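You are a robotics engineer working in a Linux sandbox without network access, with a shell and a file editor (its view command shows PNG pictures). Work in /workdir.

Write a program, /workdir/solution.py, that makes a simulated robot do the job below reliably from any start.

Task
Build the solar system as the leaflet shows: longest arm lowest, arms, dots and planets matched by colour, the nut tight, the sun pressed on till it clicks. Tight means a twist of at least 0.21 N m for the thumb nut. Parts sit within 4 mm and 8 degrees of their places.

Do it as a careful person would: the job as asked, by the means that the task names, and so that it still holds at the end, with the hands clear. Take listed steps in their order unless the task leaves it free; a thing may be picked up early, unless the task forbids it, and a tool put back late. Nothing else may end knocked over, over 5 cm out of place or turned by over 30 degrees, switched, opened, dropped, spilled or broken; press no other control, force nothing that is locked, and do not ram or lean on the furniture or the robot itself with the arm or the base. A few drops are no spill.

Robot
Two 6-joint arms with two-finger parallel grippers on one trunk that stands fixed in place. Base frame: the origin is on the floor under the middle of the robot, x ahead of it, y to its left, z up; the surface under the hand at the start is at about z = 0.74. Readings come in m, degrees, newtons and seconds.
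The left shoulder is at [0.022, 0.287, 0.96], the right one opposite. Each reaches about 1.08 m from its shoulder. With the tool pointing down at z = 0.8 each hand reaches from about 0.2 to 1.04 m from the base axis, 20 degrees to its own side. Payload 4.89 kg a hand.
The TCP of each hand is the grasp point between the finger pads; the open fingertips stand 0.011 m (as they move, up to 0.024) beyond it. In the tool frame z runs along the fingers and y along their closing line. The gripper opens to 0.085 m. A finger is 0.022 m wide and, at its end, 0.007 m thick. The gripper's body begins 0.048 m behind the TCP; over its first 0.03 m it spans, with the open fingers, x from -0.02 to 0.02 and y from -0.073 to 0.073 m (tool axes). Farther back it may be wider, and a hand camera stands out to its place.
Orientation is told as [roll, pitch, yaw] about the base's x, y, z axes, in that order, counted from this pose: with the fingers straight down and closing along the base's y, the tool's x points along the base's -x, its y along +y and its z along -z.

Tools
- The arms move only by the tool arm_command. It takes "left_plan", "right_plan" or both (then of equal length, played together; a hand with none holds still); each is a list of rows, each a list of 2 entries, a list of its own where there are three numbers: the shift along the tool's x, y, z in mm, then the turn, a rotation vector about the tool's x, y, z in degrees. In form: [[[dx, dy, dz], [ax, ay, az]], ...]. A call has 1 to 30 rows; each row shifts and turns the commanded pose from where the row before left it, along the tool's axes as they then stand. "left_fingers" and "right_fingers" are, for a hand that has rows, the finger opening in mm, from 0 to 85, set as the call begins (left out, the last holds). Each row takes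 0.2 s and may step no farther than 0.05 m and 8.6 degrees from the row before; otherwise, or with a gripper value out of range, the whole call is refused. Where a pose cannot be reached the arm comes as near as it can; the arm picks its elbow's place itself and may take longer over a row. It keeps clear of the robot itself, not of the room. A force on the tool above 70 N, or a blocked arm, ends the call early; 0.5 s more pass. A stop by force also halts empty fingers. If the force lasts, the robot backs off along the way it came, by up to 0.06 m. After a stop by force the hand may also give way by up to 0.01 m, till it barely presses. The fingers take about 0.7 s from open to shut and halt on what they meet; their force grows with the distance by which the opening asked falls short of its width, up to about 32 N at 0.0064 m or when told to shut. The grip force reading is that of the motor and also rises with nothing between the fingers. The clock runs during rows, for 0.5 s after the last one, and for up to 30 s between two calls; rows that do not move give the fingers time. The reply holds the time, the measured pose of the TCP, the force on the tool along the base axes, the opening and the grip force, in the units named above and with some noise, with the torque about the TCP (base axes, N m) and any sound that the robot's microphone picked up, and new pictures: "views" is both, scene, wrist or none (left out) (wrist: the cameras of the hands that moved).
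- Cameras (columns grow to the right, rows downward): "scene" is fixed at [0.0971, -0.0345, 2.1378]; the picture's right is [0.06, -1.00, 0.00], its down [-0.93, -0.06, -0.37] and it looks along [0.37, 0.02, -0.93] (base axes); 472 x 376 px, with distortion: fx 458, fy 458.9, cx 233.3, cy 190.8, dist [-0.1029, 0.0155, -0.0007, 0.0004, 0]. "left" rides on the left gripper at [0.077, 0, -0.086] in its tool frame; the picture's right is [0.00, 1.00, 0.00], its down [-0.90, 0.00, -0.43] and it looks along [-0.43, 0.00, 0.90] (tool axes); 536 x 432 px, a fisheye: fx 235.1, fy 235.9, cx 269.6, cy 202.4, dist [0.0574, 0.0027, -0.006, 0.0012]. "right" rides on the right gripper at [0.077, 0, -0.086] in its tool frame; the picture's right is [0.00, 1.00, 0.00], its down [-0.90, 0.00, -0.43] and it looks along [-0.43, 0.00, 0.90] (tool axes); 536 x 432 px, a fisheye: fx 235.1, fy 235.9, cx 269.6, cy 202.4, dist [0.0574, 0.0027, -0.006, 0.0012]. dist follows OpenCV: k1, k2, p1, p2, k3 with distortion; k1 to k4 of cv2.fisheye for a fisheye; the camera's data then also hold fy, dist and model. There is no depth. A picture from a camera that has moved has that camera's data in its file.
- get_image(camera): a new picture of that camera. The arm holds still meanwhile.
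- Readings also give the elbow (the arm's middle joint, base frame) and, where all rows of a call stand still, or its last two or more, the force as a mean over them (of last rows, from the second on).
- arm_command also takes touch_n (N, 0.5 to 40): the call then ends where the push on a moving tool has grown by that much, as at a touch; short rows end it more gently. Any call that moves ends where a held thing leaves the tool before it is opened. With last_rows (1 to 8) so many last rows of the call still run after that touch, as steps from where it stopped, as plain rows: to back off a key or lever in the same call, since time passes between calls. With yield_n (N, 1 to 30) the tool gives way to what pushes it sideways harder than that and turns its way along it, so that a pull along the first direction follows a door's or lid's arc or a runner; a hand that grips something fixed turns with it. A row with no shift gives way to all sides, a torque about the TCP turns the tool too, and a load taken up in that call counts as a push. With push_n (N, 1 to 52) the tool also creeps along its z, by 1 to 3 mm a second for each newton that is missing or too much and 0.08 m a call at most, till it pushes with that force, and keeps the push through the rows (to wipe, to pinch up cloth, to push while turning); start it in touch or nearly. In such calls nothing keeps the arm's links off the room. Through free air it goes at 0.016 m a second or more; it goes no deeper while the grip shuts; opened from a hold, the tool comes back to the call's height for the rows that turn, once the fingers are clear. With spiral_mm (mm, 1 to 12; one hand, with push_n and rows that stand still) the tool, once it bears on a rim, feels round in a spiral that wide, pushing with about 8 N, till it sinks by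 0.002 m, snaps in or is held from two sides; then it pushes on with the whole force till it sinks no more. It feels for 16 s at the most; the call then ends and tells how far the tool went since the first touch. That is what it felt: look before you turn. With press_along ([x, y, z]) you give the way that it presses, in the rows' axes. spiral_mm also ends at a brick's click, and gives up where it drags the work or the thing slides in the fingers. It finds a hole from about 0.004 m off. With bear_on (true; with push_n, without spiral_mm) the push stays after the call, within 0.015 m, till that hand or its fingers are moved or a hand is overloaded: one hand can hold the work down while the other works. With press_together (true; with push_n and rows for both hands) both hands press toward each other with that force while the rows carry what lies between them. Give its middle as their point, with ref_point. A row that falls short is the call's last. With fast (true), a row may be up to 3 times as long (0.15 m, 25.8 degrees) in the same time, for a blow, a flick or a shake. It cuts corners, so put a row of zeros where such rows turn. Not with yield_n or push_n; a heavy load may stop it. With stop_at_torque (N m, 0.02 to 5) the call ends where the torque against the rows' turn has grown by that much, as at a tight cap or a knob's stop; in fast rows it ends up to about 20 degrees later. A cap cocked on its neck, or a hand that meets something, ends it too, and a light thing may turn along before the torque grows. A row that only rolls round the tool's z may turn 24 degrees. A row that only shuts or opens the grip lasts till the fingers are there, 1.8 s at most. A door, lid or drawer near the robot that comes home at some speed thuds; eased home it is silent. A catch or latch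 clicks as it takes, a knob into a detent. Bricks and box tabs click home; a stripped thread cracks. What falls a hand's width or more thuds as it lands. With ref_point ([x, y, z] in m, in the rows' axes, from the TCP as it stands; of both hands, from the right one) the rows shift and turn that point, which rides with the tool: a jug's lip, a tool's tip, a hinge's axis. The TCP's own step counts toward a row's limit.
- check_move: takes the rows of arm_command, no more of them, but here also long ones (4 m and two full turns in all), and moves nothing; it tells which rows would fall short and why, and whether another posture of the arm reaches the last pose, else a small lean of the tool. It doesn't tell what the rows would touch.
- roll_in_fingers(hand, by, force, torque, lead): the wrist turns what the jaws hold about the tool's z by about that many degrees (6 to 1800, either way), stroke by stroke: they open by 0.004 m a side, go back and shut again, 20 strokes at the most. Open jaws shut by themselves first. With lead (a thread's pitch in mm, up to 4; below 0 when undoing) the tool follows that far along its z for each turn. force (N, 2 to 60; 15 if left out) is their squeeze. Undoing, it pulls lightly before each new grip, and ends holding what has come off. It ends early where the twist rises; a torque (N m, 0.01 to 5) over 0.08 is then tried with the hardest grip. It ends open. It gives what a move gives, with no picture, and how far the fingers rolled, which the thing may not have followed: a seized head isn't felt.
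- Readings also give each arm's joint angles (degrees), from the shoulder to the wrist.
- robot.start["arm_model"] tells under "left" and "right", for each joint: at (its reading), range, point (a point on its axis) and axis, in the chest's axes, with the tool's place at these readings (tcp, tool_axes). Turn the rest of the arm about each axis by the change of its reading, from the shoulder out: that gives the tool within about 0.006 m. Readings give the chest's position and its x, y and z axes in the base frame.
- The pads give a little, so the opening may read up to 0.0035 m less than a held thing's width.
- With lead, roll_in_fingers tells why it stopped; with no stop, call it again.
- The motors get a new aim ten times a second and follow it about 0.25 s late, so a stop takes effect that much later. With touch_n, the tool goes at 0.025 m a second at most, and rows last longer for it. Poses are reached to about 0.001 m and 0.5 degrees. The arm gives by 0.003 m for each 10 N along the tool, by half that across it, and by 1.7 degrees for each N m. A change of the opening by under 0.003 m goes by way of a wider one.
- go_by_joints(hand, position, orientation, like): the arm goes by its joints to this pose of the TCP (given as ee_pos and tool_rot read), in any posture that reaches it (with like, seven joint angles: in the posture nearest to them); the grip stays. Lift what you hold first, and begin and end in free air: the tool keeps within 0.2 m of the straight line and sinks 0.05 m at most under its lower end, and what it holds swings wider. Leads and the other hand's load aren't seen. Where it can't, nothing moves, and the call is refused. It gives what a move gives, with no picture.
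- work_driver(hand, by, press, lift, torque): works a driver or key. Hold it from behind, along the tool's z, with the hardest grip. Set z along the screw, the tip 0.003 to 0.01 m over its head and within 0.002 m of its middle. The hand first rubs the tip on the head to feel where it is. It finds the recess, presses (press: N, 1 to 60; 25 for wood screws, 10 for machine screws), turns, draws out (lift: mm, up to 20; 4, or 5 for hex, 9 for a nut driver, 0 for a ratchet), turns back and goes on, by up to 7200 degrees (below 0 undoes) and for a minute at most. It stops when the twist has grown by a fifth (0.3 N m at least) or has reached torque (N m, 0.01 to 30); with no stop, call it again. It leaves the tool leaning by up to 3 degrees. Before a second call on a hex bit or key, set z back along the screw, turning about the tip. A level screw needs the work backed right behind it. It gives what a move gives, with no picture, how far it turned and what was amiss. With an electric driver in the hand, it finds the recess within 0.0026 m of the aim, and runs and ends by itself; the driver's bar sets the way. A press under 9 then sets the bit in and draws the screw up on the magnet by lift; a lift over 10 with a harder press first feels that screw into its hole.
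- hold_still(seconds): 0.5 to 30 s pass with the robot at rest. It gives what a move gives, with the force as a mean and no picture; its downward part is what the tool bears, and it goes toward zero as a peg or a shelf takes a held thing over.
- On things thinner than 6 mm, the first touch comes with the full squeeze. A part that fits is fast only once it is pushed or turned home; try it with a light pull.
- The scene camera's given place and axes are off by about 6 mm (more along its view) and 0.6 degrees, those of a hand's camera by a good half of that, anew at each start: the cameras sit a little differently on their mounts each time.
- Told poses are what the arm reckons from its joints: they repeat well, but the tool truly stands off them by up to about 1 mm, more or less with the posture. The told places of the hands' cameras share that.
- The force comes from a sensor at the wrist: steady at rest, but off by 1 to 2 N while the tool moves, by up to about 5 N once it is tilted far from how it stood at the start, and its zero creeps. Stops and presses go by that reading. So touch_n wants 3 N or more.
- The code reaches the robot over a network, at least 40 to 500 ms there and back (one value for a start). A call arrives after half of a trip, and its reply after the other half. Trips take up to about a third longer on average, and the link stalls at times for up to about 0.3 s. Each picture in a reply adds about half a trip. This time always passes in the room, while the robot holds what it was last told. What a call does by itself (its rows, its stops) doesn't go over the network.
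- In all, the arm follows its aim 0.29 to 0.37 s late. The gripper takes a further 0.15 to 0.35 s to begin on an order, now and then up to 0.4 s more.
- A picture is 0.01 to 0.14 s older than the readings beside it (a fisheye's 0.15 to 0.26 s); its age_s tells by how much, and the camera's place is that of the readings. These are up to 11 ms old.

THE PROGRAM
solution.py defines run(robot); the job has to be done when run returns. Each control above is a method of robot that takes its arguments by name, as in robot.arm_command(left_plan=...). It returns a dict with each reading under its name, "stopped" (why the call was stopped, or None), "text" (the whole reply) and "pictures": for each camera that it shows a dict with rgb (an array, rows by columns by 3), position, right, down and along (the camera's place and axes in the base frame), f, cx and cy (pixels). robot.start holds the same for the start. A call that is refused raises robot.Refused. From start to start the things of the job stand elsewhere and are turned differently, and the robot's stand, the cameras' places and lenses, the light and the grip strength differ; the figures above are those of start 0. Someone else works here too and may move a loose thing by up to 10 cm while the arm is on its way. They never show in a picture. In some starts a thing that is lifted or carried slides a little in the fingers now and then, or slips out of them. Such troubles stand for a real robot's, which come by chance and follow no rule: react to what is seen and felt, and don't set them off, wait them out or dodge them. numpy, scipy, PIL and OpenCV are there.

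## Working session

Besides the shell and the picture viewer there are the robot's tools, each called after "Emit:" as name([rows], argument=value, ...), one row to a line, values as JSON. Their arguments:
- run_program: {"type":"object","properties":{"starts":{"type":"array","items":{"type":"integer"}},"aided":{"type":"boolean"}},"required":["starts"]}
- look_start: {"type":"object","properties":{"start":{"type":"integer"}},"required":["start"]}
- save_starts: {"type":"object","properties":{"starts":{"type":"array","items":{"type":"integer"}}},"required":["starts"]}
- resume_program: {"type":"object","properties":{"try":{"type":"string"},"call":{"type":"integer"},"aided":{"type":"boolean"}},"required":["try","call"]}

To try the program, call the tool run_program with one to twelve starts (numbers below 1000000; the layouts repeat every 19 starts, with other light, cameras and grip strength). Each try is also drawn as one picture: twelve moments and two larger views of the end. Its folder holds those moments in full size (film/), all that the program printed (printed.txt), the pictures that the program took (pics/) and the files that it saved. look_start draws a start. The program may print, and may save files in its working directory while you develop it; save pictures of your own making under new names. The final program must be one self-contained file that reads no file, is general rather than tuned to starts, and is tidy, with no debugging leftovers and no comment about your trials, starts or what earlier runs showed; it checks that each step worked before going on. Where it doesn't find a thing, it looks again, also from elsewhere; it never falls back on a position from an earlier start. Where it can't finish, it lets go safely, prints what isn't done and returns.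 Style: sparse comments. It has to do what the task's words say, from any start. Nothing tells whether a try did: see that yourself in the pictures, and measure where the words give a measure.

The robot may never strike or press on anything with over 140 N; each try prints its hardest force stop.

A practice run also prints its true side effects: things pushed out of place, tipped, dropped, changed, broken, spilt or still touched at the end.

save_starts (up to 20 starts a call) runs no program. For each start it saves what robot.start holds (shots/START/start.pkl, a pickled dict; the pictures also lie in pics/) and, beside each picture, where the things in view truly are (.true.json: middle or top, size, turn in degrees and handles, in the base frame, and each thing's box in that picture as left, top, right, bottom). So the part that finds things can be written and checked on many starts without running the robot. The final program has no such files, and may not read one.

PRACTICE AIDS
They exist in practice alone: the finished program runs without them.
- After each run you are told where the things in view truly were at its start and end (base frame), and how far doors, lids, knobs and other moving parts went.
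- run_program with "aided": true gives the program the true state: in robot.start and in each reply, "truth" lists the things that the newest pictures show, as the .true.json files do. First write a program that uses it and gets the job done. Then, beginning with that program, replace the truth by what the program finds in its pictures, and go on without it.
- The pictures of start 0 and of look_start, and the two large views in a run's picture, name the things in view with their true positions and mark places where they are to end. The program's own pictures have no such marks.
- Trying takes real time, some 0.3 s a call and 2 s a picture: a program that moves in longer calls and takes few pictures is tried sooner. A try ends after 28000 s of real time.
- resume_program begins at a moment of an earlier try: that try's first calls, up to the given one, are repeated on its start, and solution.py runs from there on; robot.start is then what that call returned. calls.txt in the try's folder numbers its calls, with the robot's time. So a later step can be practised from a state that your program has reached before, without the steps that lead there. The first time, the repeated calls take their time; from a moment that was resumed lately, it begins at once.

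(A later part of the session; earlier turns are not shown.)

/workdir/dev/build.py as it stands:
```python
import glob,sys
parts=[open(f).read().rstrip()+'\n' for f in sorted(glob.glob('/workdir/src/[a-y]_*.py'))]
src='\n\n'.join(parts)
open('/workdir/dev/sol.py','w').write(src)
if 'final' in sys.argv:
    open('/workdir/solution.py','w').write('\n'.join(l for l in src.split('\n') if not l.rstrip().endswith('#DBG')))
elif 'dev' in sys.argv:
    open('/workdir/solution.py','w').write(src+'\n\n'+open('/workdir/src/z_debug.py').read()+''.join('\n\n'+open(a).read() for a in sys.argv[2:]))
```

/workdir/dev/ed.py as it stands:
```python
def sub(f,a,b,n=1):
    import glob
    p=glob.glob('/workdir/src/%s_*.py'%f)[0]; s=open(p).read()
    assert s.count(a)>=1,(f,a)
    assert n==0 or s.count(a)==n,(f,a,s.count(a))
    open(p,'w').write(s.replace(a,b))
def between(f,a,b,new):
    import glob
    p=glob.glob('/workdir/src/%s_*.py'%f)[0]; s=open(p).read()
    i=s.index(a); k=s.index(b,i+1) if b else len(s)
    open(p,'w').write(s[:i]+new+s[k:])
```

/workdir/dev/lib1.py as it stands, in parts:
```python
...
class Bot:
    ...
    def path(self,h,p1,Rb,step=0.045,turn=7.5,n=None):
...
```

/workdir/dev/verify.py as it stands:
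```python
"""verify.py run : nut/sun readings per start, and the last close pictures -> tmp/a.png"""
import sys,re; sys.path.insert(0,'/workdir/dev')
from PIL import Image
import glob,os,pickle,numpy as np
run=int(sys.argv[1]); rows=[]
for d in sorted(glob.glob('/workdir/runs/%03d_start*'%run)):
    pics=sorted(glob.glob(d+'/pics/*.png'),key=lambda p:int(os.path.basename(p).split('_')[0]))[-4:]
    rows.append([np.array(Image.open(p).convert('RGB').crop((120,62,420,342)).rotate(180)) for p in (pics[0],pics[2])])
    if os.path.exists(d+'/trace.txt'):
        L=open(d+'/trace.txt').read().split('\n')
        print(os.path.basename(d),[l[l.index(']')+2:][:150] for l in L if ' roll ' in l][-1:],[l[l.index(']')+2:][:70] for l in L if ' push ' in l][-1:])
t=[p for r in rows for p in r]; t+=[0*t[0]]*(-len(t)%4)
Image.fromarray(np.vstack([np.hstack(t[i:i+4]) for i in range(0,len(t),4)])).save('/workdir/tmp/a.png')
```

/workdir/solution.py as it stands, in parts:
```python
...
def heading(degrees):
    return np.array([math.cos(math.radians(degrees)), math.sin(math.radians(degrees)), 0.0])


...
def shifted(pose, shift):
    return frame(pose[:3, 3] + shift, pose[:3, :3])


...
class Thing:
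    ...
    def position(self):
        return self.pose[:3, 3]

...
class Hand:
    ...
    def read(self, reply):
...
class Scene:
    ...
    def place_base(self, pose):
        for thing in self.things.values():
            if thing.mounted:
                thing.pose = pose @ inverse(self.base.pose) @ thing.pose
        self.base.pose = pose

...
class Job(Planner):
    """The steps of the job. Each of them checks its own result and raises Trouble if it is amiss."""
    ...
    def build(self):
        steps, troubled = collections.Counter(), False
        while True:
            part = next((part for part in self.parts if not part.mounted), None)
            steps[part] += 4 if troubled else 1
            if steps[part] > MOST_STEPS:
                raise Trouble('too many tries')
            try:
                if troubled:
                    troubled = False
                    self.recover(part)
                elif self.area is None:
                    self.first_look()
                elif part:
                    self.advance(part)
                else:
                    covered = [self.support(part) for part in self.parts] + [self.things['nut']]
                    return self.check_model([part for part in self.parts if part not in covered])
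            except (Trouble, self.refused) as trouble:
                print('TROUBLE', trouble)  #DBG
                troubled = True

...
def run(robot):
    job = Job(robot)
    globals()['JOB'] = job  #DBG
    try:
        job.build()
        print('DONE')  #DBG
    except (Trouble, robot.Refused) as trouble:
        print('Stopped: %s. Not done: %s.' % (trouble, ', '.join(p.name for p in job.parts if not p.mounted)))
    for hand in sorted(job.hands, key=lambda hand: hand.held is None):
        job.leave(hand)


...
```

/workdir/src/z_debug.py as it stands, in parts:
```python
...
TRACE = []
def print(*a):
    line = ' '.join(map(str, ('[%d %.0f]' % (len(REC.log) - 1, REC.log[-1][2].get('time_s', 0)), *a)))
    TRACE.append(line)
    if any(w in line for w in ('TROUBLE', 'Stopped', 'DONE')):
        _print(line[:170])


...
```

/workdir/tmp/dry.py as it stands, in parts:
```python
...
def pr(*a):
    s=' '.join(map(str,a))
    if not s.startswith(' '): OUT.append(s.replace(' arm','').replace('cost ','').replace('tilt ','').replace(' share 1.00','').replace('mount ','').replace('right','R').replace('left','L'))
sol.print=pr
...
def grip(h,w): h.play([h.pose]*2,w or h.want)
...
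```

View /workdir/tmp/a.png

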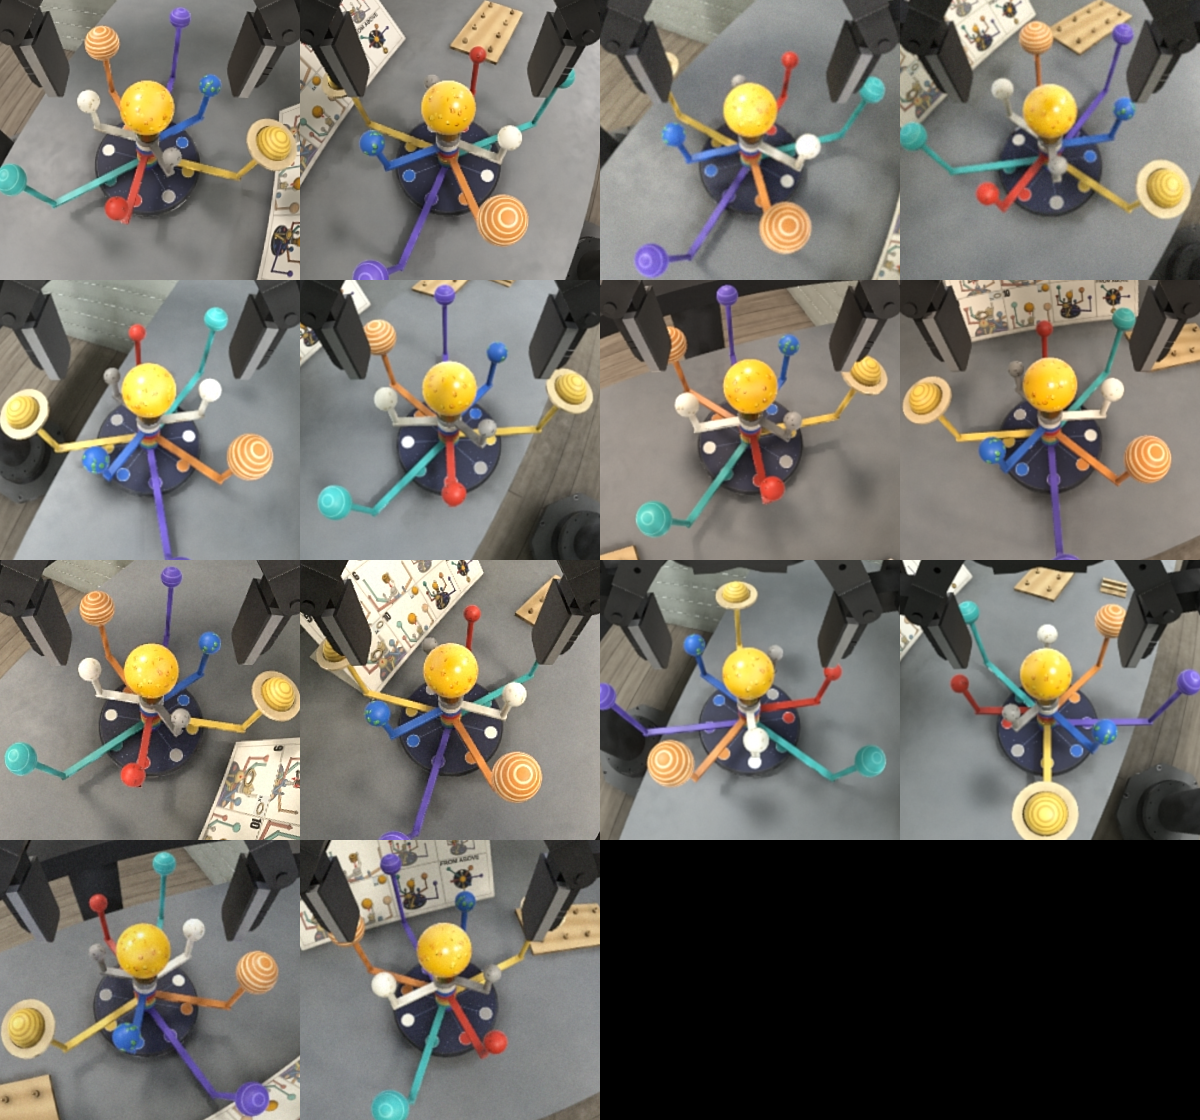

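```bash
cd /workdir && grep -h "seated nut" runs/01[789]_start*/trace.txt | sed 's/.*seated nut//' | cut -c1-28 | tr '\n' ';'; echo; python3 dev/build.py final; wc solution.py; awk 'length>120' solution.py | wc -l; grep -n "DBG\|print(\|open(\|pickle\|truth" solution.py; sed -n 1,275p solution.py
```

```text
 0.73 [-0.28  0.1   0.25] [ ; 0.36 [0.27 0.84 2.56] [-0.8; 0.76 [ 0.05  0.2  -0.09] [ ; 0.32 [-1.1   0.54  2.72] [ ; 0.75 [ 0.46  0.07 -0.61] [-; 0.41 [-0.93  1.37  1.72] [ ; 0.70 [ 0.18 -0.15 -0.11] [-; 0.38 [-1.14 -0.2   2.67] [1; 0.72 [-0.09  0.33 -0.53] [ ; 0.29 [-0.13 -1.01  3.26] [0; 0.72 [-0.09  0.03 -0.09] [-; 0.33 [0.04 1.9  3.72] [-0.8; 0.71 [ 0.38  0.06 -0.69] [ ; 0.54 [ 0.88 -0.82  2.  ] [0; 0.72 [-0.29 -0.22 -0.11] [ ; 0.40 [-1.06 -0.31  2.15] [-; 0.69 [ 0.28 -0.05 -0.22] [ ; 0.43 [1.   0.98 2.75] [0.34; 0.77 [ 0.26  0.21 -0.42] [ ; 0.33 [1.7  1.32 3.25] [ 1.0; 0.76 [-0.    0.03  0.04] [ ; 0.33 [0.23 0.4  1.44] [-0.2; 0.73 [ 0.02 -0.02 -0.68] [-; 0.30 [0.18 1.58 3.17] [-0. ; 0.78 [ 0.27 -0.03  0.11] [ ; 0.39 [0.9  0.22 1.78] [-2. ; 0.73 [-0.22  0.13 -0.35] [ ; 0.31 [1.57 0.88 2.61] [ 0.6; 0.72 [ 0.09 -0.39 -0.16] [-; 0.45 [-0.59  0.14  2.18] [ ; 0.77 [ 0.1   0.31 -0.41] [-; 0.46 [0.54 0.1  0.41] [0.56; 0.75 [ 0.11  0.17 -0.12] [0; 0.31 [1.06 0.76 2.66] [-1.0; 0.76 [ 0.    0.2  -0.06] [ ; 0.38 [-0.01  1.3   1.66] [-; 0.73 [ 0.28 -0.1  -0.32] [0; 0.40 [-0.9   0.93  2.91] [-;
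 1989 12222 98034 solution.py
0
1987:        print('Stopped: %s. Not done: %s.' % (trouble, ', '.join(p.name for p in job.parts if not p.mounted)))
"""Builds the solar system model: arms, thumb nut, planets, Saturn's ring and the sun.

The parts are found by fitting their outlines to the pictures of the hand cameras. Grips and paths are
chosen against a model of the grippers and of everything seen. Poses are 4 x 4 matrices, in metres.
"""
import collections
import contextlib
import functools
import itertools
import math

import cv2
import numpy as np
from scipy.optimize import least_squares
from scipy.spatial.transform import Rotation

MM = 0.001
TABLE = 0.74
X, Y, Z = np.eye(3)
NOTHING = np.zeros((0, 4))

BASE_TOP, POST_TOP, DOT_CIRCLE, HUB_HEIGHT, PIN_LENGTH = np.array([22, 157, 65, 12, 9.5]) * MM

# Colour: distance from hub to pin, heights of the pin's collar and of its tip (mm). Longest first.
ARMS = {'purple': (172, 122.5, 132), 'teal': (154, 110.5, 120), 'yellow': (136, 98.5, 108), 'orange': (118, 86.5, 96),
        'red': (100, 74.5, 84), 'blue': (84, 62, 71), 'white': (68, 50, 59), 'grey': (52, 38, 47)}
# Colour: the angle of its dot on the base (degrees).
DOTS = {colour: 135 * index % 360 for index, colour in enumerate(ARMS)}
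# Name: colour, diameter, height when it stands on the flat round its hole (mm). In the leaflet's order.
BALLS = {'mars': ('red', 21.8, 19.9), 'earth': ('blue', 25.8, 24.2), 'venus': ('white', 25.0, 23.4),
         'mercury': ('grey', 18.8, 16.9), 'neptune': ('purple', 31.0, 29.9), 'uranus': ('teal', 32.0, 30.7),
         'saturn': ('yellow', 38.7, 36.1), 'jupiter': ('orange', 44.0, 41.8), 'sun': ('yellow', 54.0, 51.0)}
# Colour: hue, its tolerance (degrees), least saturation.
HUES = {'purple': (255, 16, 0.3), 'teal': (176, 18, 0.3), 'yellow': (47, 10, 0.42), 'orange': (26, 10, 0.45),
        'red': (3, 12, 0.4), 'blue': (216, 14, 0.42), 'wood': (37, 12, 0.18), 'cream': (43, 18, 0.1),
        'jupiter': (30, 16, 0.16), 'earth': (172, 58, 0.35)}
ROUND = ('ball', 'nut', 'ring')


class Trouble(Exception):
    """A step did not work and may be tried again."""


# ---------------------------------------------------------------- geometry

def unit(v):
    return v / (np.linalg.norm(v, axis=-1, keepdims=True) + 1e-12)


def heading(degrees):
    return np.array([math.cos(math.radians(degrees)), math.sin(math.radians(degrees)), 0.0])


def bearing(v):
    return math.degrees(math.atan2(v[1], v[0]))


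def angle(a, b):
    return math.degrees(math.acos(max(-1.0, min(1.0, unit(a) @ unit(b)))))


def cross(a, b):
    return np.array([a[1] * b[2] - a[2] * b[1], a[2] * b[0] - a[0] * b[2], a[0] * b[1] - a[1] * b[0]])


def turn(axis, degrees):
    return cv2.Rodrigues(unit(axis) * math.radians(degrees))[0]


def swing(a, b):
    """The shortest rotation that takes direction a to b."""
    axis = cross(a, b)
    return turn(axis if axis @ axis > 1e-12 else cross(a, X + 2 * Y), angle(a, b))


def rotvec(rotation):
    return Rotation.from_matrix(rotation).as_rotvec(degrees=True)


def frame(position, rotation=np.eye(3)):
    pose = np.eye(4)
    pose[:3, :3], pose[:3, 3] = rotation, position
    return pose


def spun(degrees):
    return frame((0, 0, 0), turn(Z, degrees))


def inverse(pose):
    return frame(-pose[:3, :3].T @ pose[:3, 3], pose[:3, :3].T)


def carry(pose, points):
    return points @ pose[:3, :3].T + pose[:3, 3]


def shifted(pose, shift):
    return frame(pose[:3, 3] + shift, pose[:3, :3])


def aligned(pose, axis):
    return frame(pose[:3, 3], swing(pose[:3, 2], axis) @ pose[:3, :3])


def nudged(pose, change):
    """The pose shifted by change[:3] (mm) and turned about its origin by change[3:] (degrees)."""
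    return frame(pose[:3, 3] + change[:3] * MM, turn(change[3:], np.linalg.norm(change[3:])) @ pose[:3, :3])


def apart(a, b):
    """Distance and angle between two poses."""
    cosine = (np.sum(a[:3, :3] * b[:3, :3]) - 1) / 2
    return np.linalg.norm(a[:3, 3] - b[:3, 3]), math.degrees(math.acos(max(-1.0, min(1.0, cosine))))


def pointing(yaw, pitch=0.0):
    """Tool axes with the fingers down; a positive pitch leans the hand towards yaw and lifts its camera."""
    return turn(Z, yaw) @ turn(Y, pitch + 180)


def ramp(value, low, high):
    return np.clip((value - low) / (high - low), 0, 1)


# ---------------------------------------------------------------- shapes (given in mm)

def circle(radius, z, x=0.0, y=0.0, count=48):
    a = np.arange(count) * 2 * np.pi / count
    return np.c_[x + radius * np.cos(a), y + radius * np.sin(a), np.full(count, z)]


def drum(radius, bottom, top, x=0.0):
    return np.vstack([circle(radius, bottom, x), circle(radius, top, x)])


def grid(xs, ys, zs):
    return np.array(list(itertools.product(xs, ys, zs)), float)


def span(low, high, step):
    return np.linspace(low, high, math.ceil(abs(high - low) / step) + 1)


def beads(points, radius):
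    return np.c_[points, np.full(len(points), radius)]


def carry_beads(pose, balls):
    return np.c_[carry(pose, balls[:, :3]), balls[:, 3]]


class Thing:
    """A thing on the table.

    Its bodies (convex point sets, and a sphere if it has a radius) make its outline, rims are edges on its
    upper faces, with the material on their left, and its bulk is a set of spheres that fills it. It stands
    on its foot, so far below its origin, and is gripped at its waist (height and width).
    """

    def __init__(self, name, kind, colour, bodies, rims, bulk, radius=0.0, foot=0.0, waist=(0, 0)):
        self.name, self.kind, self.colour = name, kind, colour
        self.bodies = [b * MM for b in bodies]
        self.rims = [r * MM for r in rims]
        self.bulk = np.vstack(bulk) * MM
        self.radius, self.foot = radius * MM, foot * MM
        self.waist, self.girth = waist[0] * MM * Z, waist[1] * MM
        self.pose = None
        self.seat = None
        self.axis_known = kind != 'ball'
        self.mounted = self.tumbled = self.hole_seen = False

    @property
    def position(self):
        return self.pose[:3, 3]

    @property
    def axis(self):
        return self.pose[:3, 2]

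    def beads(self, pose=None):
        return carry_beads(self.pose if pose is None else pose, self.bulk)

    def lowest(self, pose):
        """Height of its lowest point in this pose."""
        heights = [carry(pose, body)[:, 2].min() for body in self.bodies]
        if not heights and not self.radius:
            return (self.beads(pose) @ (0, 0, 1, -1)).min()
        if self.radius:
            flat = math.degrees(math.acos(self.foot / self.radius))
            lean = max(0.0, flat - angle(pose[:3, 2], Z))
            heights.append(pose[2, 3] - self.radius * math.cos(math.radians(lean)))
        return min(heights)


def make_arm(colour):
    reach, seat, tip = ARMS[colour]
    bodies = [drum(15, 0, 12), grid((13, reach + 5), (-4.5, 4.5), (0, 6)), drum(4.5, 5, seat - 1, reach),
              drum(6.2, seat - 2, seat, reach), np.vstack([drum(2.6, seat, tip - 4, reach), circle(1, tip, reach)])]
    bulk = [beads(circle(9, 6, count=12), 6), beads(grid(span(17, reach, 4), [0], [3]), 4.5),
            beads(grid([reach], [0], span(7, seat, 4)), 4.5), [[reach, 0, seat - 1, 6.2], [reach, 0, tip - 3, 3]]]
    arm = Thing(colour + ' arm', 'arm', colour, bodies, [circle(15, 12)], bulk, waist=(6, 30))
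    arm.seat = np.array([reach, 0, seat]) * MM
    return arm


def make_ball(name):
    colour, diameter, height = BALLS[name]
    radius = diameter / 2
    bodies, bulk, waist = [], [[[0, 0, 0, radius]]], (0, diameter)
    if name == 'saturn':
        bodies, waist = [drum(22.5, -4, -2)], (-3, 45)
        bulk.append(beads(circle(20.5, -3, count=24), 2))
    return Thing(name, 'ball', name if name in HUES else colour, bodies, [], bulk, radius, height - radius, waist)


def make_things():
    disc = [circle(r, 11, count=int(r * 0.7)) for r in span(10, 73, 9)]
    post = [beads(grid([0], [0], span(26, 118, 5)), 8.5), beads(grid([0], [0], span(124, 154, 3)), 4.5)]
    dots = [circle(10.3, 22, *heading(45 * k)[:2] * DOT_CIRCLE / MM) for k in range(8)]
    pegs = grid((-87, -29, 29, 87), (-29, 29), [0])
    sheet = turn(Y, 30).T
    things = [
        Thing('base', 'base', 'any', [], dots, [beads(np.vstack(disc), 11)] + post),
        Thing('leaflet', 'leaflet', 'white', [grid((0, 2), (-210, 210), (2, 299)) @ sheet], [],
              [beads(grid([8], span(-204, 204, 14), span(6, 294, 14)) @ sheet, 10)]),
        Thing('board', 'board', 'wood', [grid((-110, 110), (-54, 54), (0, 10))], [],
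              [beads(grid(span(-106, 106, 7), span(-50, 50, 7), [5]), 5.5), beads(pegs + 13 * Z, 5.5),
               beads(pegs + 22 * Z, 3)]),
        *map(make_arm, ARMS),
        Thing('ring', 'ring', 'cream', [], [circle(29, 2), circle(19.8, 2)[::-1]],
              [beads(circle(27, 0), 2), beads(circle(22, 0, count=36), 2)], foot=2, waist=(0, 58)),
        Thing('stand', 'stand', 'wood', [grid((-30, 30), (-33, 33), (0, 4)), grid((-16, -8), (-33, 33), (4, 15)),
                                         grid((8, 16), (-33, 33), (4, 15))], [],
              [beads(grid(span(-27, 27, 6), span(-30, 30, 6), [1]), 4),
               beads(grid((-12, 12), span(-30, 30, 4), [11]), 4)]),
        *map(make_ball, reversed(BALLS)),
        Thing('nut', 'nut', 'yellow', [drum(15, -1, 11), drum(13, -11, -1)], [circle(15, 11), circle(4, 11)[::-1]],
              [beads(circle(9, 5, count=12), 6), beads(circle(8, -6, count=10), 5)], foot=11, waist=(5, 30))]
    return {thing.name: thing for thing in things}


def fingertip(width):
    """How far the fingertips stand beyond the TCP at this opening."""
    return math.sqrt(0.0575 ** 2 - (width / 2 - 0.0057) ** 2) - 0.033


@functools.lru_cache(maxsize=None)
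def gripper_boxes(width_mm):
    """Gripper and camera as boxes in the tool frame: their low corners and their high corners."""
    half, tip = width_mm / 2, fingertip(width_mm * MM) / MM
    finger = [(-11, half, tip - 38, 11, half + 7, tip), (-11, half + 7, tip - 42, 11, half + 13, tip - 5),
              (-14, half - 1, tip - 60, 14, half + 22, tip - 38),
              (-14, half + 20, tip - 62, 14, 50 + half / 2, tip - 42), (-19, half / 2, -84, 19, 73, tip - 60)]
    boxes = finger + [(x0, -y1, z0, x1, -y0, z1) for x0, y0, z0, x1, y1, z1 in finger]
    boxes += [(-20, -42, -104, 20, 42, -48), (-38, -38, -170, 38, 38, -102), (-57, -21, -121, -31, 21, -83),
              (36, -8, -126, 68, 8, -103), (62, -15, -116, 97, 15, -85)]
    boxes = np.array(boxes) * MM
    return boxes[:, :3], boxes[:, 3:]


def gap(a, b, rise=0.0, limit=0.02):
    """Least distance (up to a limit) between two sets of spheres while the first one rises."""
    low, high = (a[:, :3] - a[:, 3:]).min(0) - limit, (a[:, :3] + a[:, 3:]).max(0) + limit + rise * Z
    b = b[((b[:, :3] + b[:, 3:] > low) & (b[:, :3] - b[:, 3:] < high)).all(1)]
    if not len(b):
        return limit
    dx, dy, dz = (b[:, k] - a[:, k, None] for k in range(3))
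    dz -= np.clip(dz, 0, rise)
    return min(limit, (np.sqrt(dx * dx + dy * dy + dz * dz) - a[:, 3:] - b[:, 3]).min())


# ---------------------------------------------------------------- pictures

CAMERA = frame((0.077, 0, -0.086), turn(Y, -25.5) @ turn(Z, 90))
```

```bash
cd /workdir; sed -n 275,745p solution.py | grep -v "^$" | grep -n "#\|\"\"\"" | cut -c1-150; python3 -m pyflakes solution.py 2>&1 | head; grep -n "^ *#" solution.py | tail -15 | cut -c1-150; tail -15 solution.py
```

```text
3:    """What is learnt about a hand's camera: its place on the tool and its colour cast."""
8:    """A picture of a hand camera, with the table's colour scaled to (1, 1, 1)."""
37:        """Pixels inside the lens's circle that the gripper does not cover."""
57:    """Red, green and blue as shares of the table's, and whether the pixel is overexposed."""
61:    """How well colours match a named colour, from 0 to 1. If strict, they also have to differ from the table's."""
73:        # The table's grey is bluer than that of the parts.
82:# ---------------------------------------------------------------- fitting outlines
84:    """The closed outline of each body as seen from the eye."""
98:    """Which points lie behind one of the spheres."""
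108:    """Points on the visible edges of a thing, and their outward normals in the picture."""
140:    """Where the points lie in the picture, and how they move for each row of freedom."""
149:    """For each point, how far along its normal the best edge lies (pixels) and how good it is."""
156:    # Shadows change only the brightness, so that counts less than the hue.
166:    """The pose, within about twice the freedom, whose outline best follows colour changes."""
188:    """Fits a thing's edges to the pictures. Returns the pose and the share of the edges that are found there.
190:    """
201:                # The last column lets blur make the whole outline look a little fatter or thinner.
218:    """Freedom to move sideways and up (mm), and to lean and to spin (degrees)."""
221:# ---------------------------------------------------------------- finding things
223:# How much darker than its rim a spot is that may be a ball's hole, and one that surely is.
229:    """The views' images laid on a level plane as seen from above; nearer cameras count more."""
240:    """The cells with the highest scores, no two of them close together."""
245:    """A filter for the mean over a footprint less the mean over a band round it."""
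254:    """How well the edges of a mosaic follow a circle round each cell."""
262:    """The ways in which a thing may lie."""
266:    """Rough poses where the pictures show the thing's colour in the shape of its footprint, with their scores."""
291:    """The pose in which a thing comes to rest on the table."""
296:    """Fits a thing that lies within a few times this shift (mm) of a pose, in the ways in which it may be tipped."""
315:    """Of the first guesses that leave room for the other things (spheres), the one that fits best, and its merit."""
322:        # A thing that lies on top of another is nearer to the camera than it was guessed to be.
334:    """The direction from a ball's centre to the spot that looks most like its hole, and how dark that spot is."""
357:    """The pose of the base, up to eighths of a turn, from its circle of dots, and how well it fits."""
373:    """The pose of the base, turned by eighths until each dot has its colour."""
381:    """Finds where a camera sits on its tool from pictures of the base. Returns the base's pose and the misfit."""
python3.13: No module named pyflakes
459:    # Shadows change only the brightness, so that counts less than the hue.
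509:                # The last column lets blur make the whole outline look a little fatter or thinner.
533:# ---------------------------------------------------------------- finding things
536:# How much darker than its rim a spot is that may be a ball's hole, and one that surely is.
655:        # A thing that lies on top of another is nearer to the camera than it was guessed to be.
750:# ---------------------------------------------------------------- the robot
754:# Between trunk, walls and table.
757:# A tool pose at which something went wrong, and the extra cost of like poses within a distance of it.
1020:                # Close to the ends of the way, the hand has to make do with the room that is there.
1036:# ---------------------------------------------------------------- the scene
1274:# ---------------------------------------------------------------- choosing grips and places
1279:# How much wider than a thing the fingers are opened, and the cost of that choice.
1611:# ---------------------------------------------------------------- the job
1616:# A part is aimed below its seat, and has to be stopped close to it.
1702:        # One picture says little about depth and lean, so they are changed only on clear evidence.
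    @staticmethod
    def set_down_here(hand):
        hand.lower(shifted(hand.pose, (TABLE - hand.held.lowest(hand.pose @ hand.hold)) * Z), 4, 3 * MM)
        hand.release(hand.width + 8 * MM)
        hand.move(hand.raised(hand.pose, CARRY_HEIGHT + 0.04))


def run(robot):
    job = Job(robot)
    try:
        job.build()
    except (Trouble, robot.Refused) as trouble:
        print('Stopped: %s. Not done: %s.' % (trouble, ', '.join(p.name for p in job.parts if not p.mounted)))
    for hand in sorted(job.hands, key=lambda hand: hand.held is None):
        job.leave(hand)
```

Emit:
run_program(starts=[2017,3405,51234,777,90210,12345])

```text
start 2017: the program ran to its end; ended at 1863 s after 623 calls; force stops 0; side effects: none; picture: runs/020_start2017/film.png
truly, at the start (base frame, m): solar system base middle [0.61, 0.001, 0.818], turned -141.0 degrees; purple planet arm middle [0.694, 0.273, 0.806], turned 94.0 degrees; model neptune middle [0.894, -0.071, 0.755], turned 47.0 degrees; teal planet arm middle [0.562, 0.264, 0.8], turned 86.0 degrees; model uranus middle [0.815, -0.555, 0.755], turned 31.0 degrees; yellow planet arm middle [0.846, 0.047, 0.794], turned 49.0 degrees; model saturn middle [0.768, -0.154, 0.758], turned -4.0 degrees; planet ring middle [0.747, -0.505, 0.757], turned -108.0 degrees; orange planet arm middle [0.629, 0.227, 0.788], turned -97.0 degrees; model jupiter middle [0.632, -0.55, 0.761], turned -30.0 degrees; red planet arm middle [0.85, 0.206, 0.782], turned 63.0 degrees; model mars middle [0.798, -0.181, 0.75], turned 141.0 degrees; blue planet arm middle [0.553, -0.314, 0.776], turned 71.0 degrees; model earth middle [0.564, -0.535, 0.752], turned -70.0 degrees; white planet arm middle [0.615, -0.299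, 0.77], turned -90.0 degrees; model venus middle [0.69, -0.402, 0.752], turned 54.0 degrees
truly, at the end (base frame, m): solar system base middle [0.61, 0.001, 0.818], turned -141.0 degrees; purple planet arm middle [0.547, -0.05, 0.828], turned -141.0 degrees; model neptune middle [0.476, -0.107, 0.9], turned 152.0 degrees; teal planet arm middle [0.682, -0.006, 0.834], turned -5.0 degrees; model uranus middle [0.763, -0.014, 0.9], turned -72.0 degrees; yellow planet arm middle [0.569, 0.049, 0.84], turned 130.0 degrees; model saturn middle [0.523, 0.105, 0.903], turned 40.0 degrees; planet ring middle [0.523, 0.105, 0.902], turned -45.0 degrees; orange planet arm middle [0.605, -0.053, 0.846], turned -95.0 degrees; model jupiter middle [0.6, -0.117, 0.906], turned 0.0 degrees; red planet arm middle [0.645, 0.029, 0.852], turned 40.0 degrees; model mars middle [0.687, 0.064, 0.894], turned -132.0 degrees; blue planet arm middle [0.573, 0.004, 0.858], turned 174.0 degrees; model earth middle [0.527, 0.009, 0.896], turned -39.0 degrees; white planet arm middle [0.628, -0.022, 0.863], turned -51.0 degrees; model venus middle [0.652, -0.051, 0.896], turned 54.0 degrees

start 3405: the program ran to its end; ended at 1593 s after 590 calls; force stops 0; side effects: none; picture: runs/020_start3405/film.png
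truly, at the start (base frame, m): solar system base middle [0.801, 0.129, 0.818], turned 156.0 degrees; purple planet arm middle [0.726, 0.405, 0.806], turned 83.0 degrees; model neptune middle [0.778, -0.151, 0.755], turned -94.0 degrees; teal planet arm middle [0.618, 0.157, 0.8], turned -68.0 degrees; model uranus middle [0.908, -0.054, 0.755], turned 27.0 degrees; yellow planet arm middle [0.887, 0.393, 0.794], turned 105.0 degrees; model saturn middle [0.865, -0.125, 0.758], turned 7.0 degrees; planet ring middle [0.724, -0.338, 0.757], turned -107.0 degrees; orange planet arm middle [0.633, 0.368, 0.788], turned 57.0 degrees; model jupiter middle [0.922, -0.196, 0.761], turned 38.0 degrees; red planet arm middle [0.791, 0.375, 0.782], turned 84.0 degrees; model mars middle [0.963, -0.098, 0.75], turned -125.0 degrees; blue planet arm middle [0.587, -0.181, 0.776], turned 141.0 degrees; model earth middle [0.929, -0.386, 0.752], turned 174.0 degrees; white planet arm middle [0.718, -0.152, 0.77], turned -83.0 degrees; model venus middle [0.727, -0.41, 0.752], turned -130.0 degrees
truly, at the end (base frame, m): solar system base middle [0.801, 0.129, 0.818], turned 156.0 degrees; purple planet arm middle [0.726, 0.163, 0.828], turned 156.0 degrees; model neptune middle [0.644, 0.199, 0.9], turned -34.0 degrees; teal planet arm middle [0.827, 0.062, 0.834], turned -69.0 degrees; model uranus middle [0.856, -0.014, 0.9], turned 42.0 degrees; yellow planet arm middle [0.826, 0.187, 0.84], turned 66.0 degrees; model saturn middle [0.856, 0.253, 0.903], turned -179.0 degrees; planet ring middle [0.855, 0.253, 0.902], turned -152.0 degrees; orange planet arm middle [0.75, 0.11, 0.846], turned -159.0 degrees; model jupiter middle [0.691, 0.087, 0.906], turned 84.0 degrees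; red planet arm middle [0.842, 0.111, 0.852], turned -24.0 degrees; model mars middle [0.892, 0.089, 0.894], turned -95.0 degrees; blue planet arm middle [0.788, 0.164, 0.858], turned 111.0 degrees; model earth middle [0.771, 0.208, 0.896], turned -156.0 degrees; white planet arm middle [0.789, 0.103, 0.863], turned -114.0 degrees; model venus middle [0.773, 0.068, 0.896], turned -154.0 degrees

start 51234: the program ran to its end; ended at 1641 s after 545 calls; force stops 0; side effects: none; picture: runs/020_start51234/film.png
truly, at the start (base frame, m): solar system base middle [0.676, 0.105, 0.818], turned -28.0 degrees; purple planet arm middle [0.64, 0.336, 0.806], turned 95.0 degrees; model neptune middle [0.86, -0.344, 0.755], turned 13.0 degrees; teal planet arm middle [0.485, 0.464, 0.8], turned 106.0 degrees; model uranus middle [0.844, 0.006, 0.755], turned -159.0 degrees; yellow planet arm middle [0.881, 0.328, 0.794], turned -164.0 degrees; model saturn middle [0.62, -0.426, 0.758], turned 96.0 degrees; planet ring middle [0.623, -0.349, 0.757], turned -89.0 degrees; orange planet arm middle [0.566, 0.307, 0.788], turned 99.0 degrees; model jupiter middle [0.625, -0.35, 0.775], turned 160.0 degrees; red planet arm middle [0.743, 0.326, 0.782], turned 107.0 degrees; model mars middle [0.839, -0.256, 0.75], turned 62.0 degrees; blue planet arm middle [0.485, -0.224, 0.776], turned -113.0 degrees; model earth middle [0.824, -0.092, 0.752], turned -126.0 degrees; white planet arm middle [0.587, -0.207, 0.77], turned -115.0 degrees; model venus middle [0.722, -0.148, 0.752], turned -39.0 degrees
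truly, at the end (base frame, m): solar system base middle [0.676, 0.105, 0.818], turned -28.0 degrees; purple planet arm middle [0.747, 0.067, 0.828], turned -28.0 degrees; model neptune middle [0.827, 0.025, 0.9], turned 58.0 degrees; teal planet arm middle [0.654, 0.174, 0.834], turned 108.0 degrees; model uranus middle [0.629, 0.251, 0.9], turned 96.0 degrees; yellow planet arm middle [0.647, 0.049, 0.84], turned -117.0 degrees; model saturn middle [0.614, -0.016, 0.903], turned 97.0 degrees; planet ring middle [0.613, -0.016, 0.902], turned -59.0 degrees; orange planet arm middle [0.728, 0.121, 0.846], turned 18.0 degrees; model jupiter middle [0.788, 0.141, 0.906], turned -46.0 degrees; red planet arm middle [0.636, 0.126, 0.852], turned 153.0 degrees; model mars middle [0.587, 0.151, 0.894], turned 77.0 degrees; blue planet arm middle [0.687, 0.07, 0.858], turned -72.0 degrees; model earth middle [0.701, 0.025, 0.896], turned -96.0 degrees; white planet arm middle [0.69, 0.131, 0.863], turned 62.0 degrees; model venus middle [0.708, 0.165, 0.896], turned -54.0 degrees

start 777: the program ran to its end; ended at 1455 s after 489 calls; force stops 0; side effects: none; picture: runs/020_start777/film.png
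truly, at the start (base frame, m): solar system base middle [0.57, 0.062, 0.818], turned -154.0 degrees; purple planet arm middle [0.635, 0.292, 0.806], turned 88.0 degrees; model neptune middle [0.843, -0.164, 0.755], turned 127.0 degrees; teal planet arm middle [0.504, 0.309, 0.8], turned 82.0 degrees; model uranus middle [0.855, -0.432, 0.755], turned -19.0 degrees; yellow planet arm middle [0.82, 0.389, 0.794], turned 104.0 degrees; model saturn middle [0.718, -0.097, 0.758], turned -164.0 degrees; planet ring middle [0.577, -0.345, 0.757], turned -81.0 degrees; orange planet arm middle [0.569, 0.298, 0.788], turned 91.0 degrees; model jupiter middle [0.738, -0.175, 0.761], turned -44.0 degrees; red planet arm middle [0.769, 0.22, 0.782], turned 106.0 degrees; model mars middle [0.875, -0.068, 0.75], turned 115.0 degrees; blue planet arm middle [0.508, -0.239, 0.776], turned -95.0 degrees; model earth middle [0.456, -0.27, 0.752], turned -112.0 degrees; white planet arm middle [0.573, -0.226, 0.77], turned -98.0 degrees; model venus middle [0.62, -0.142, 0.752], turned -150.0 degrees
truly, at the end (base frame, m): solar system base middle [0.57, 0.062, 0.818], turned -154.0 degrees; purple planet arm middle [0.497, 0.026, 0.828], turned -154.0 degrees; model neptune middle [0.415, -0.013, 0.9], turned 126.0 degrees; teal planet arm middle [0.638, 0.037, 0.834], turned -19.0 degrees; model uranus middle [0.716, 0.011, 0.9], turned 11.0 degrees; yellow planet arm middle [0.542, 0.118, 0.84], turned 116.0 degrees; model saturn middle [0.51, 0.183, 0.903], turned -148.0 degrees; planet ring middle [0.51, 0.184, 0.902], turned -50.0 degrees; orange planet arm middle [0.553, 0.01, 0.846], turned -109.0 degrees; model jupiter middle [0.532, -0.049, 0.906], turned -105.0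 degrees; red planet arm middle [0.611, 0.081, 0.852], turned 26.0 degrees; model mars middle [0.66, 0.106, 0.894], turned 144.0 degrees; blue planet arm middle [0.535, 0.074, 0.858], turned 160.0 degrees; model earth middle [0.491, 0.089, 0.896], turned -96.0 degrees; white planet arm middle [0.583, 0.035, 0.863], turned -65.0 degrees; model venus middle [0.599, 0.0, 0.896], turned -135.0 degrees

start 90210: the program ran to its end; ended at 1370 s after 510 calls; force stops 0; side effects: none; picture: runs/020_start90210/film.png
truly, at the start (base frame, m): solar system base middle [0.57, 0.062, 0.818], turned -154.0 degrees; purple planet arm middle [0.635, 0.292, 0.806], turned 88.0 degrees; model neptune middle [0.843, -0.164, 0.755], turned 127.0 degrees; teal planet arm middle [0.503, 0.309, 0.8], turned 82.0 degrees; model uranus middle [0.855, -0.432, 0.755], turned -19.0 degrees; yellow planet arm middle [0.82, 0.389, 0.794], turned 104.0 degrees; model saturn middle [0.718, -0.097, 0.758], turned -164.0 degrees; planet ring middle [0.577, -0.345, 0.757], turned -81.0 degrees; orange planet arm middle [0.569, 0.298, 0.788], turned 91.0 degrees; model jupiter middle [0.738, -0.175, 0.761], turned -44.0 degrees; red planet arm middle [0.769, 0.221, 0.782], turned 106.0 degrees; model mars middle [0.875, -0.068, 0.75], turned 115.0 degrees; blue planet arm middle [0.508, -0.238, 0.776], turned -95.0 degrees; model earth middle [0.456, -0.27, 0.752], turned -112.0 degrees; white planet arm middle [0.573, -0.226, 0.77], turned -98.0 degrees; model venus middle [0.62, -0.142, 0.752], turned -150.0 degrees
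truly, at the end (base frame, m): solar system base middle [0.57, 0.062, 0.818], turned -154.0 degrees; purple planet arm middle [0.497, 0.027, 0.828], turned -154.0 degrees; model neptune middle [0.415, -0.012, 0.9], turned 126.0 degrees; teal planet arm middle [0.639, 0.038, 0.834], turned -19.0 degrees; model uranus middle [0.715, 0.011, 0.9], turned 11.0 degrees; yellow planet arm middle [0.543, 0.119, 0.84], turned 116.0 degrees; model saturn middle [0.511, 0.184, 0.903], turned -78.0 degrees; planet ring middle [0.512, 0.183, 0.902], turned -66.0 degrees; orange planet arm middle [0.553, 0.011, 0.846], turned -109.0 degrees; model jupiter middle [0.532, -0.049, 0.906], turned -104.0 degrees; red planet arm middle [0.611, 0.081, 0.852], turned 26.0 degrees; model mars middle [0.66, 0.105, 0.894], turned 145.0 degrees; blue planet arm middle [0.535, 0.074, 0.858], turned 160.0 degrees; model earth middle [0.491, 0.089, 0.896], turned -82.0 degrees; white planet arm middle [0.583, 0.036, 0.863], turned -64.0 degrees; model venus middle [0.599, 0.001, 0.896], turned -135.0 degrees

start 12345: the program ran to its end; ended at 1559 s after 607 calls; force stops 0; side effects: none; picture: runs/020_start12345/film.png
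truly, at the start (base frame, m): solar system base middle [0.649, 0.088, 0.818], turned -58.0 degrees; purple planet arm middle [0.718, 0.358, 0.806], turned 95.0 degrees; model neptune middle [0.974, -0.189, 0.755], turned -124.0 degrees; teal planet arm middle [0.596, 0.337, 0.8], turned 96.0 degrees; model uranus middle [0.679, -0.163, 0.755], turned -6.0 degrees; yellow planet arm middle [0.921, 0.23, 0.794], turned -43.0 degrees; model saturn middle [0.879, -0.198, 0.758], turned 147.0 degrees; planet ring middle [0.764, -0.413, 0.757], turned -92.0 degrees; orange planet arm middle [0.665, 0.3, 0.788], turned 90.0 degrees; model jupiter middle [0.934, -0.105, 0.761], turned -164.0 degrees; red planet arm middle [0.792, 0.287, 0.782], turned 97.0 degrees; model mars middle [1.06, -0.355, 0.75], turned -96.0 degrees; blue planet arm middle [0.585, -0.213, 0.776], turned -103.0 degrees; model earth middle [0.706, -0.502, 0.752], turned 36.0 degrees; white planet arm middle [0.672, -0.279, 0.77], turned 120.0 degrees; model venus middle [0.77, -0.208, 0.752], turned 82.0 degrees
truly, at the end (base frame, m): solar system base middle [0.682, 0.04, 0.818], turned -58.0 degrees; purple planet arm middle [0.726, -0.029, 0.828], turned -58.0 degrees; model neptune middle [0.774, -0.105, 0.9], turned -94.0 degrees; teal planet arm middle [0.698, 0.11, 0.834], turned 77.0 degrees; model uranus middle [0.716, 0.19, 0.9], turned 13.0 degrees; yellow planet arm middle [0.629, 0.006, 0.84], turned -147.0 degrees; model saturn middle [0.568, -0.033, 0.903], turned 55.0 degrees; planet ring middle [0.568, -0.033, 0.902], turned -74.0 degrees; orange planet arm middle [0.735, 0.028, 0.846], turned -13.0 degrees; model jupiter middle [0.797, 0.014, 0.906], turned -136.0 degrees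; red planet arm middle [0.658, 0.078, 0.852], turned 123.0 degrees; model mars middle [0.628, 0.123, 0.894], turned -137.0 degrees; blue planet arm middle [0.674, 0.003, 0.858], turned -103.0 degrees; model earth middle [0.663, -0.042, 0.896], turned 50.0 degrees; white planet arm middle [0.707, 0.055, 0.863], turned 32.0 degrees; model venus middle [0.739, 0.076, 0.896], turned 67.0 degrees
```

```bash
cd /workdir; python3 dev/verify.py 20; wc -c runs/020_start*/printed.txt
```

```text
0 runs/020_start12345/printed.txt
0 runs/020_start2017/printed.txt
0 runs/020_start3405/printed.txt
0 runs/020_start51234/printed.txt
0 runs/020_start777/printed.txt
0 runs/020_start90210/printed.txt
0 total
```

View /workdir/tmp/a.png

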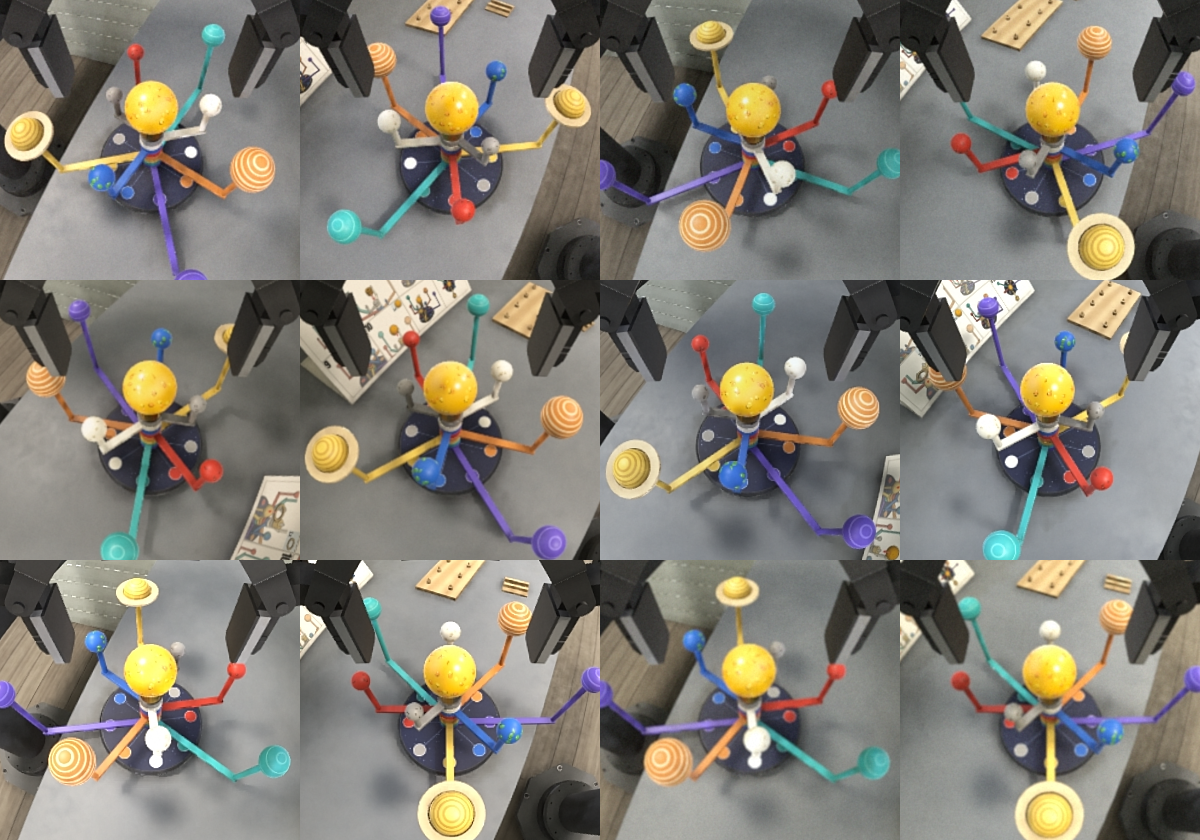

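```bash
cd /workdir && cp solution.py tmp/final_020.py && python3 - <<'E'
import sys; sys.path.insert(0,'dev')
from ed import *
sub('g',"                print('TROUBLE', trouble)  #DBG\n","                print('Setback: %s.' % trouble)\n")
sub('g',"        print('DONE')  #DBG\n","        print('The model is complete.')\n")
s=open('src/z_debug.py').read()
s=s.replace("    TRACE.append(line)\n","    line = line.replace('Setback:', 'TROUBLE').replace('The model is complete.', 'DONE')\n    TRACE.append(line)\n")
open('src/z_debug.py','w').write(s)
s=open('tmp/dry.py').read()
open('tmp/dry.py','w').write(s.replace("    s=' '.join(map(str,a))\n","    s=' '.join(map(str,a)).replace('Setback:','TROUBLE')\n"))
E
cat > tmp/x_base.py <<'E'
_pick = Job.pick
_todo = []
def _pick2(self, thing, mounting, grip):
    _pick(self, thing, mounting, grip)
    if not _todo:
        rnd = np.random.default_rng(int(abs(self.base.position[0]) * 1e6))
        _todo.append(rnd)
        _todo.extend([rnd.choice(['purple arm', 'teal arm', 'yellow arm']), rnd.choice(['red arm', 'blue arm', 'nut']), rnd.choice(['mars', 'neptune', 'uranus', 'jupiter']), rnd.choice(['ring', 'sun'])])
    if mounting and grip.hand.held is thing and thing.name in _todo[1:]:
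        _todo.remove(thing.name)
        d = _todo[0].uniform(0.04, 0.09) * heading(_todo[0].uniform(0, 360))
        self.place_base(shifted(self.base.pose, d))
        print('TROUBLE (made) base belief shifted', thing.name, d[:2])
Job.pick = _pick2
E
python3 dev/build.py dev tmp/x_base.py; tail -75 solution.py | head -22
```

```text
import pickle as _pickle, traceback as _tb
np.set_printoptions(suppress=True, precision=2, linewidth=170)


class _Recorder:
    def __init__(self, robot):
        self.robot, self.start, self.Refused = robot, robot.start, robot.Refused
        self.log = []
        self.note('start', {}, robot.start)

    def note(self, name, args, reply):
        r = {k: v for k, v in reply.items() if k != 'pictures'}
        r['pictures'] = {c: {k: v for k, v in p.items() if k != 'rgb'} for c, p in (reply.get('pictures') or {}).items()}
        job = globals().get('JOB')
        state = None
        if job:
            state = dict(poses={n: (None if t.pose is None else t.pose.copy(), t.mounted, t.axis_known) for n, t in job.things.items()},
                         hands={h.side: (h.camera.mount, list(h.camera.casts), h.held and h.held.name, h.hold) for h in job.hands}, dots=None, area=job.area)
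        self.log.append((name, args, r, state))

    def __getattr__(self, name):
```

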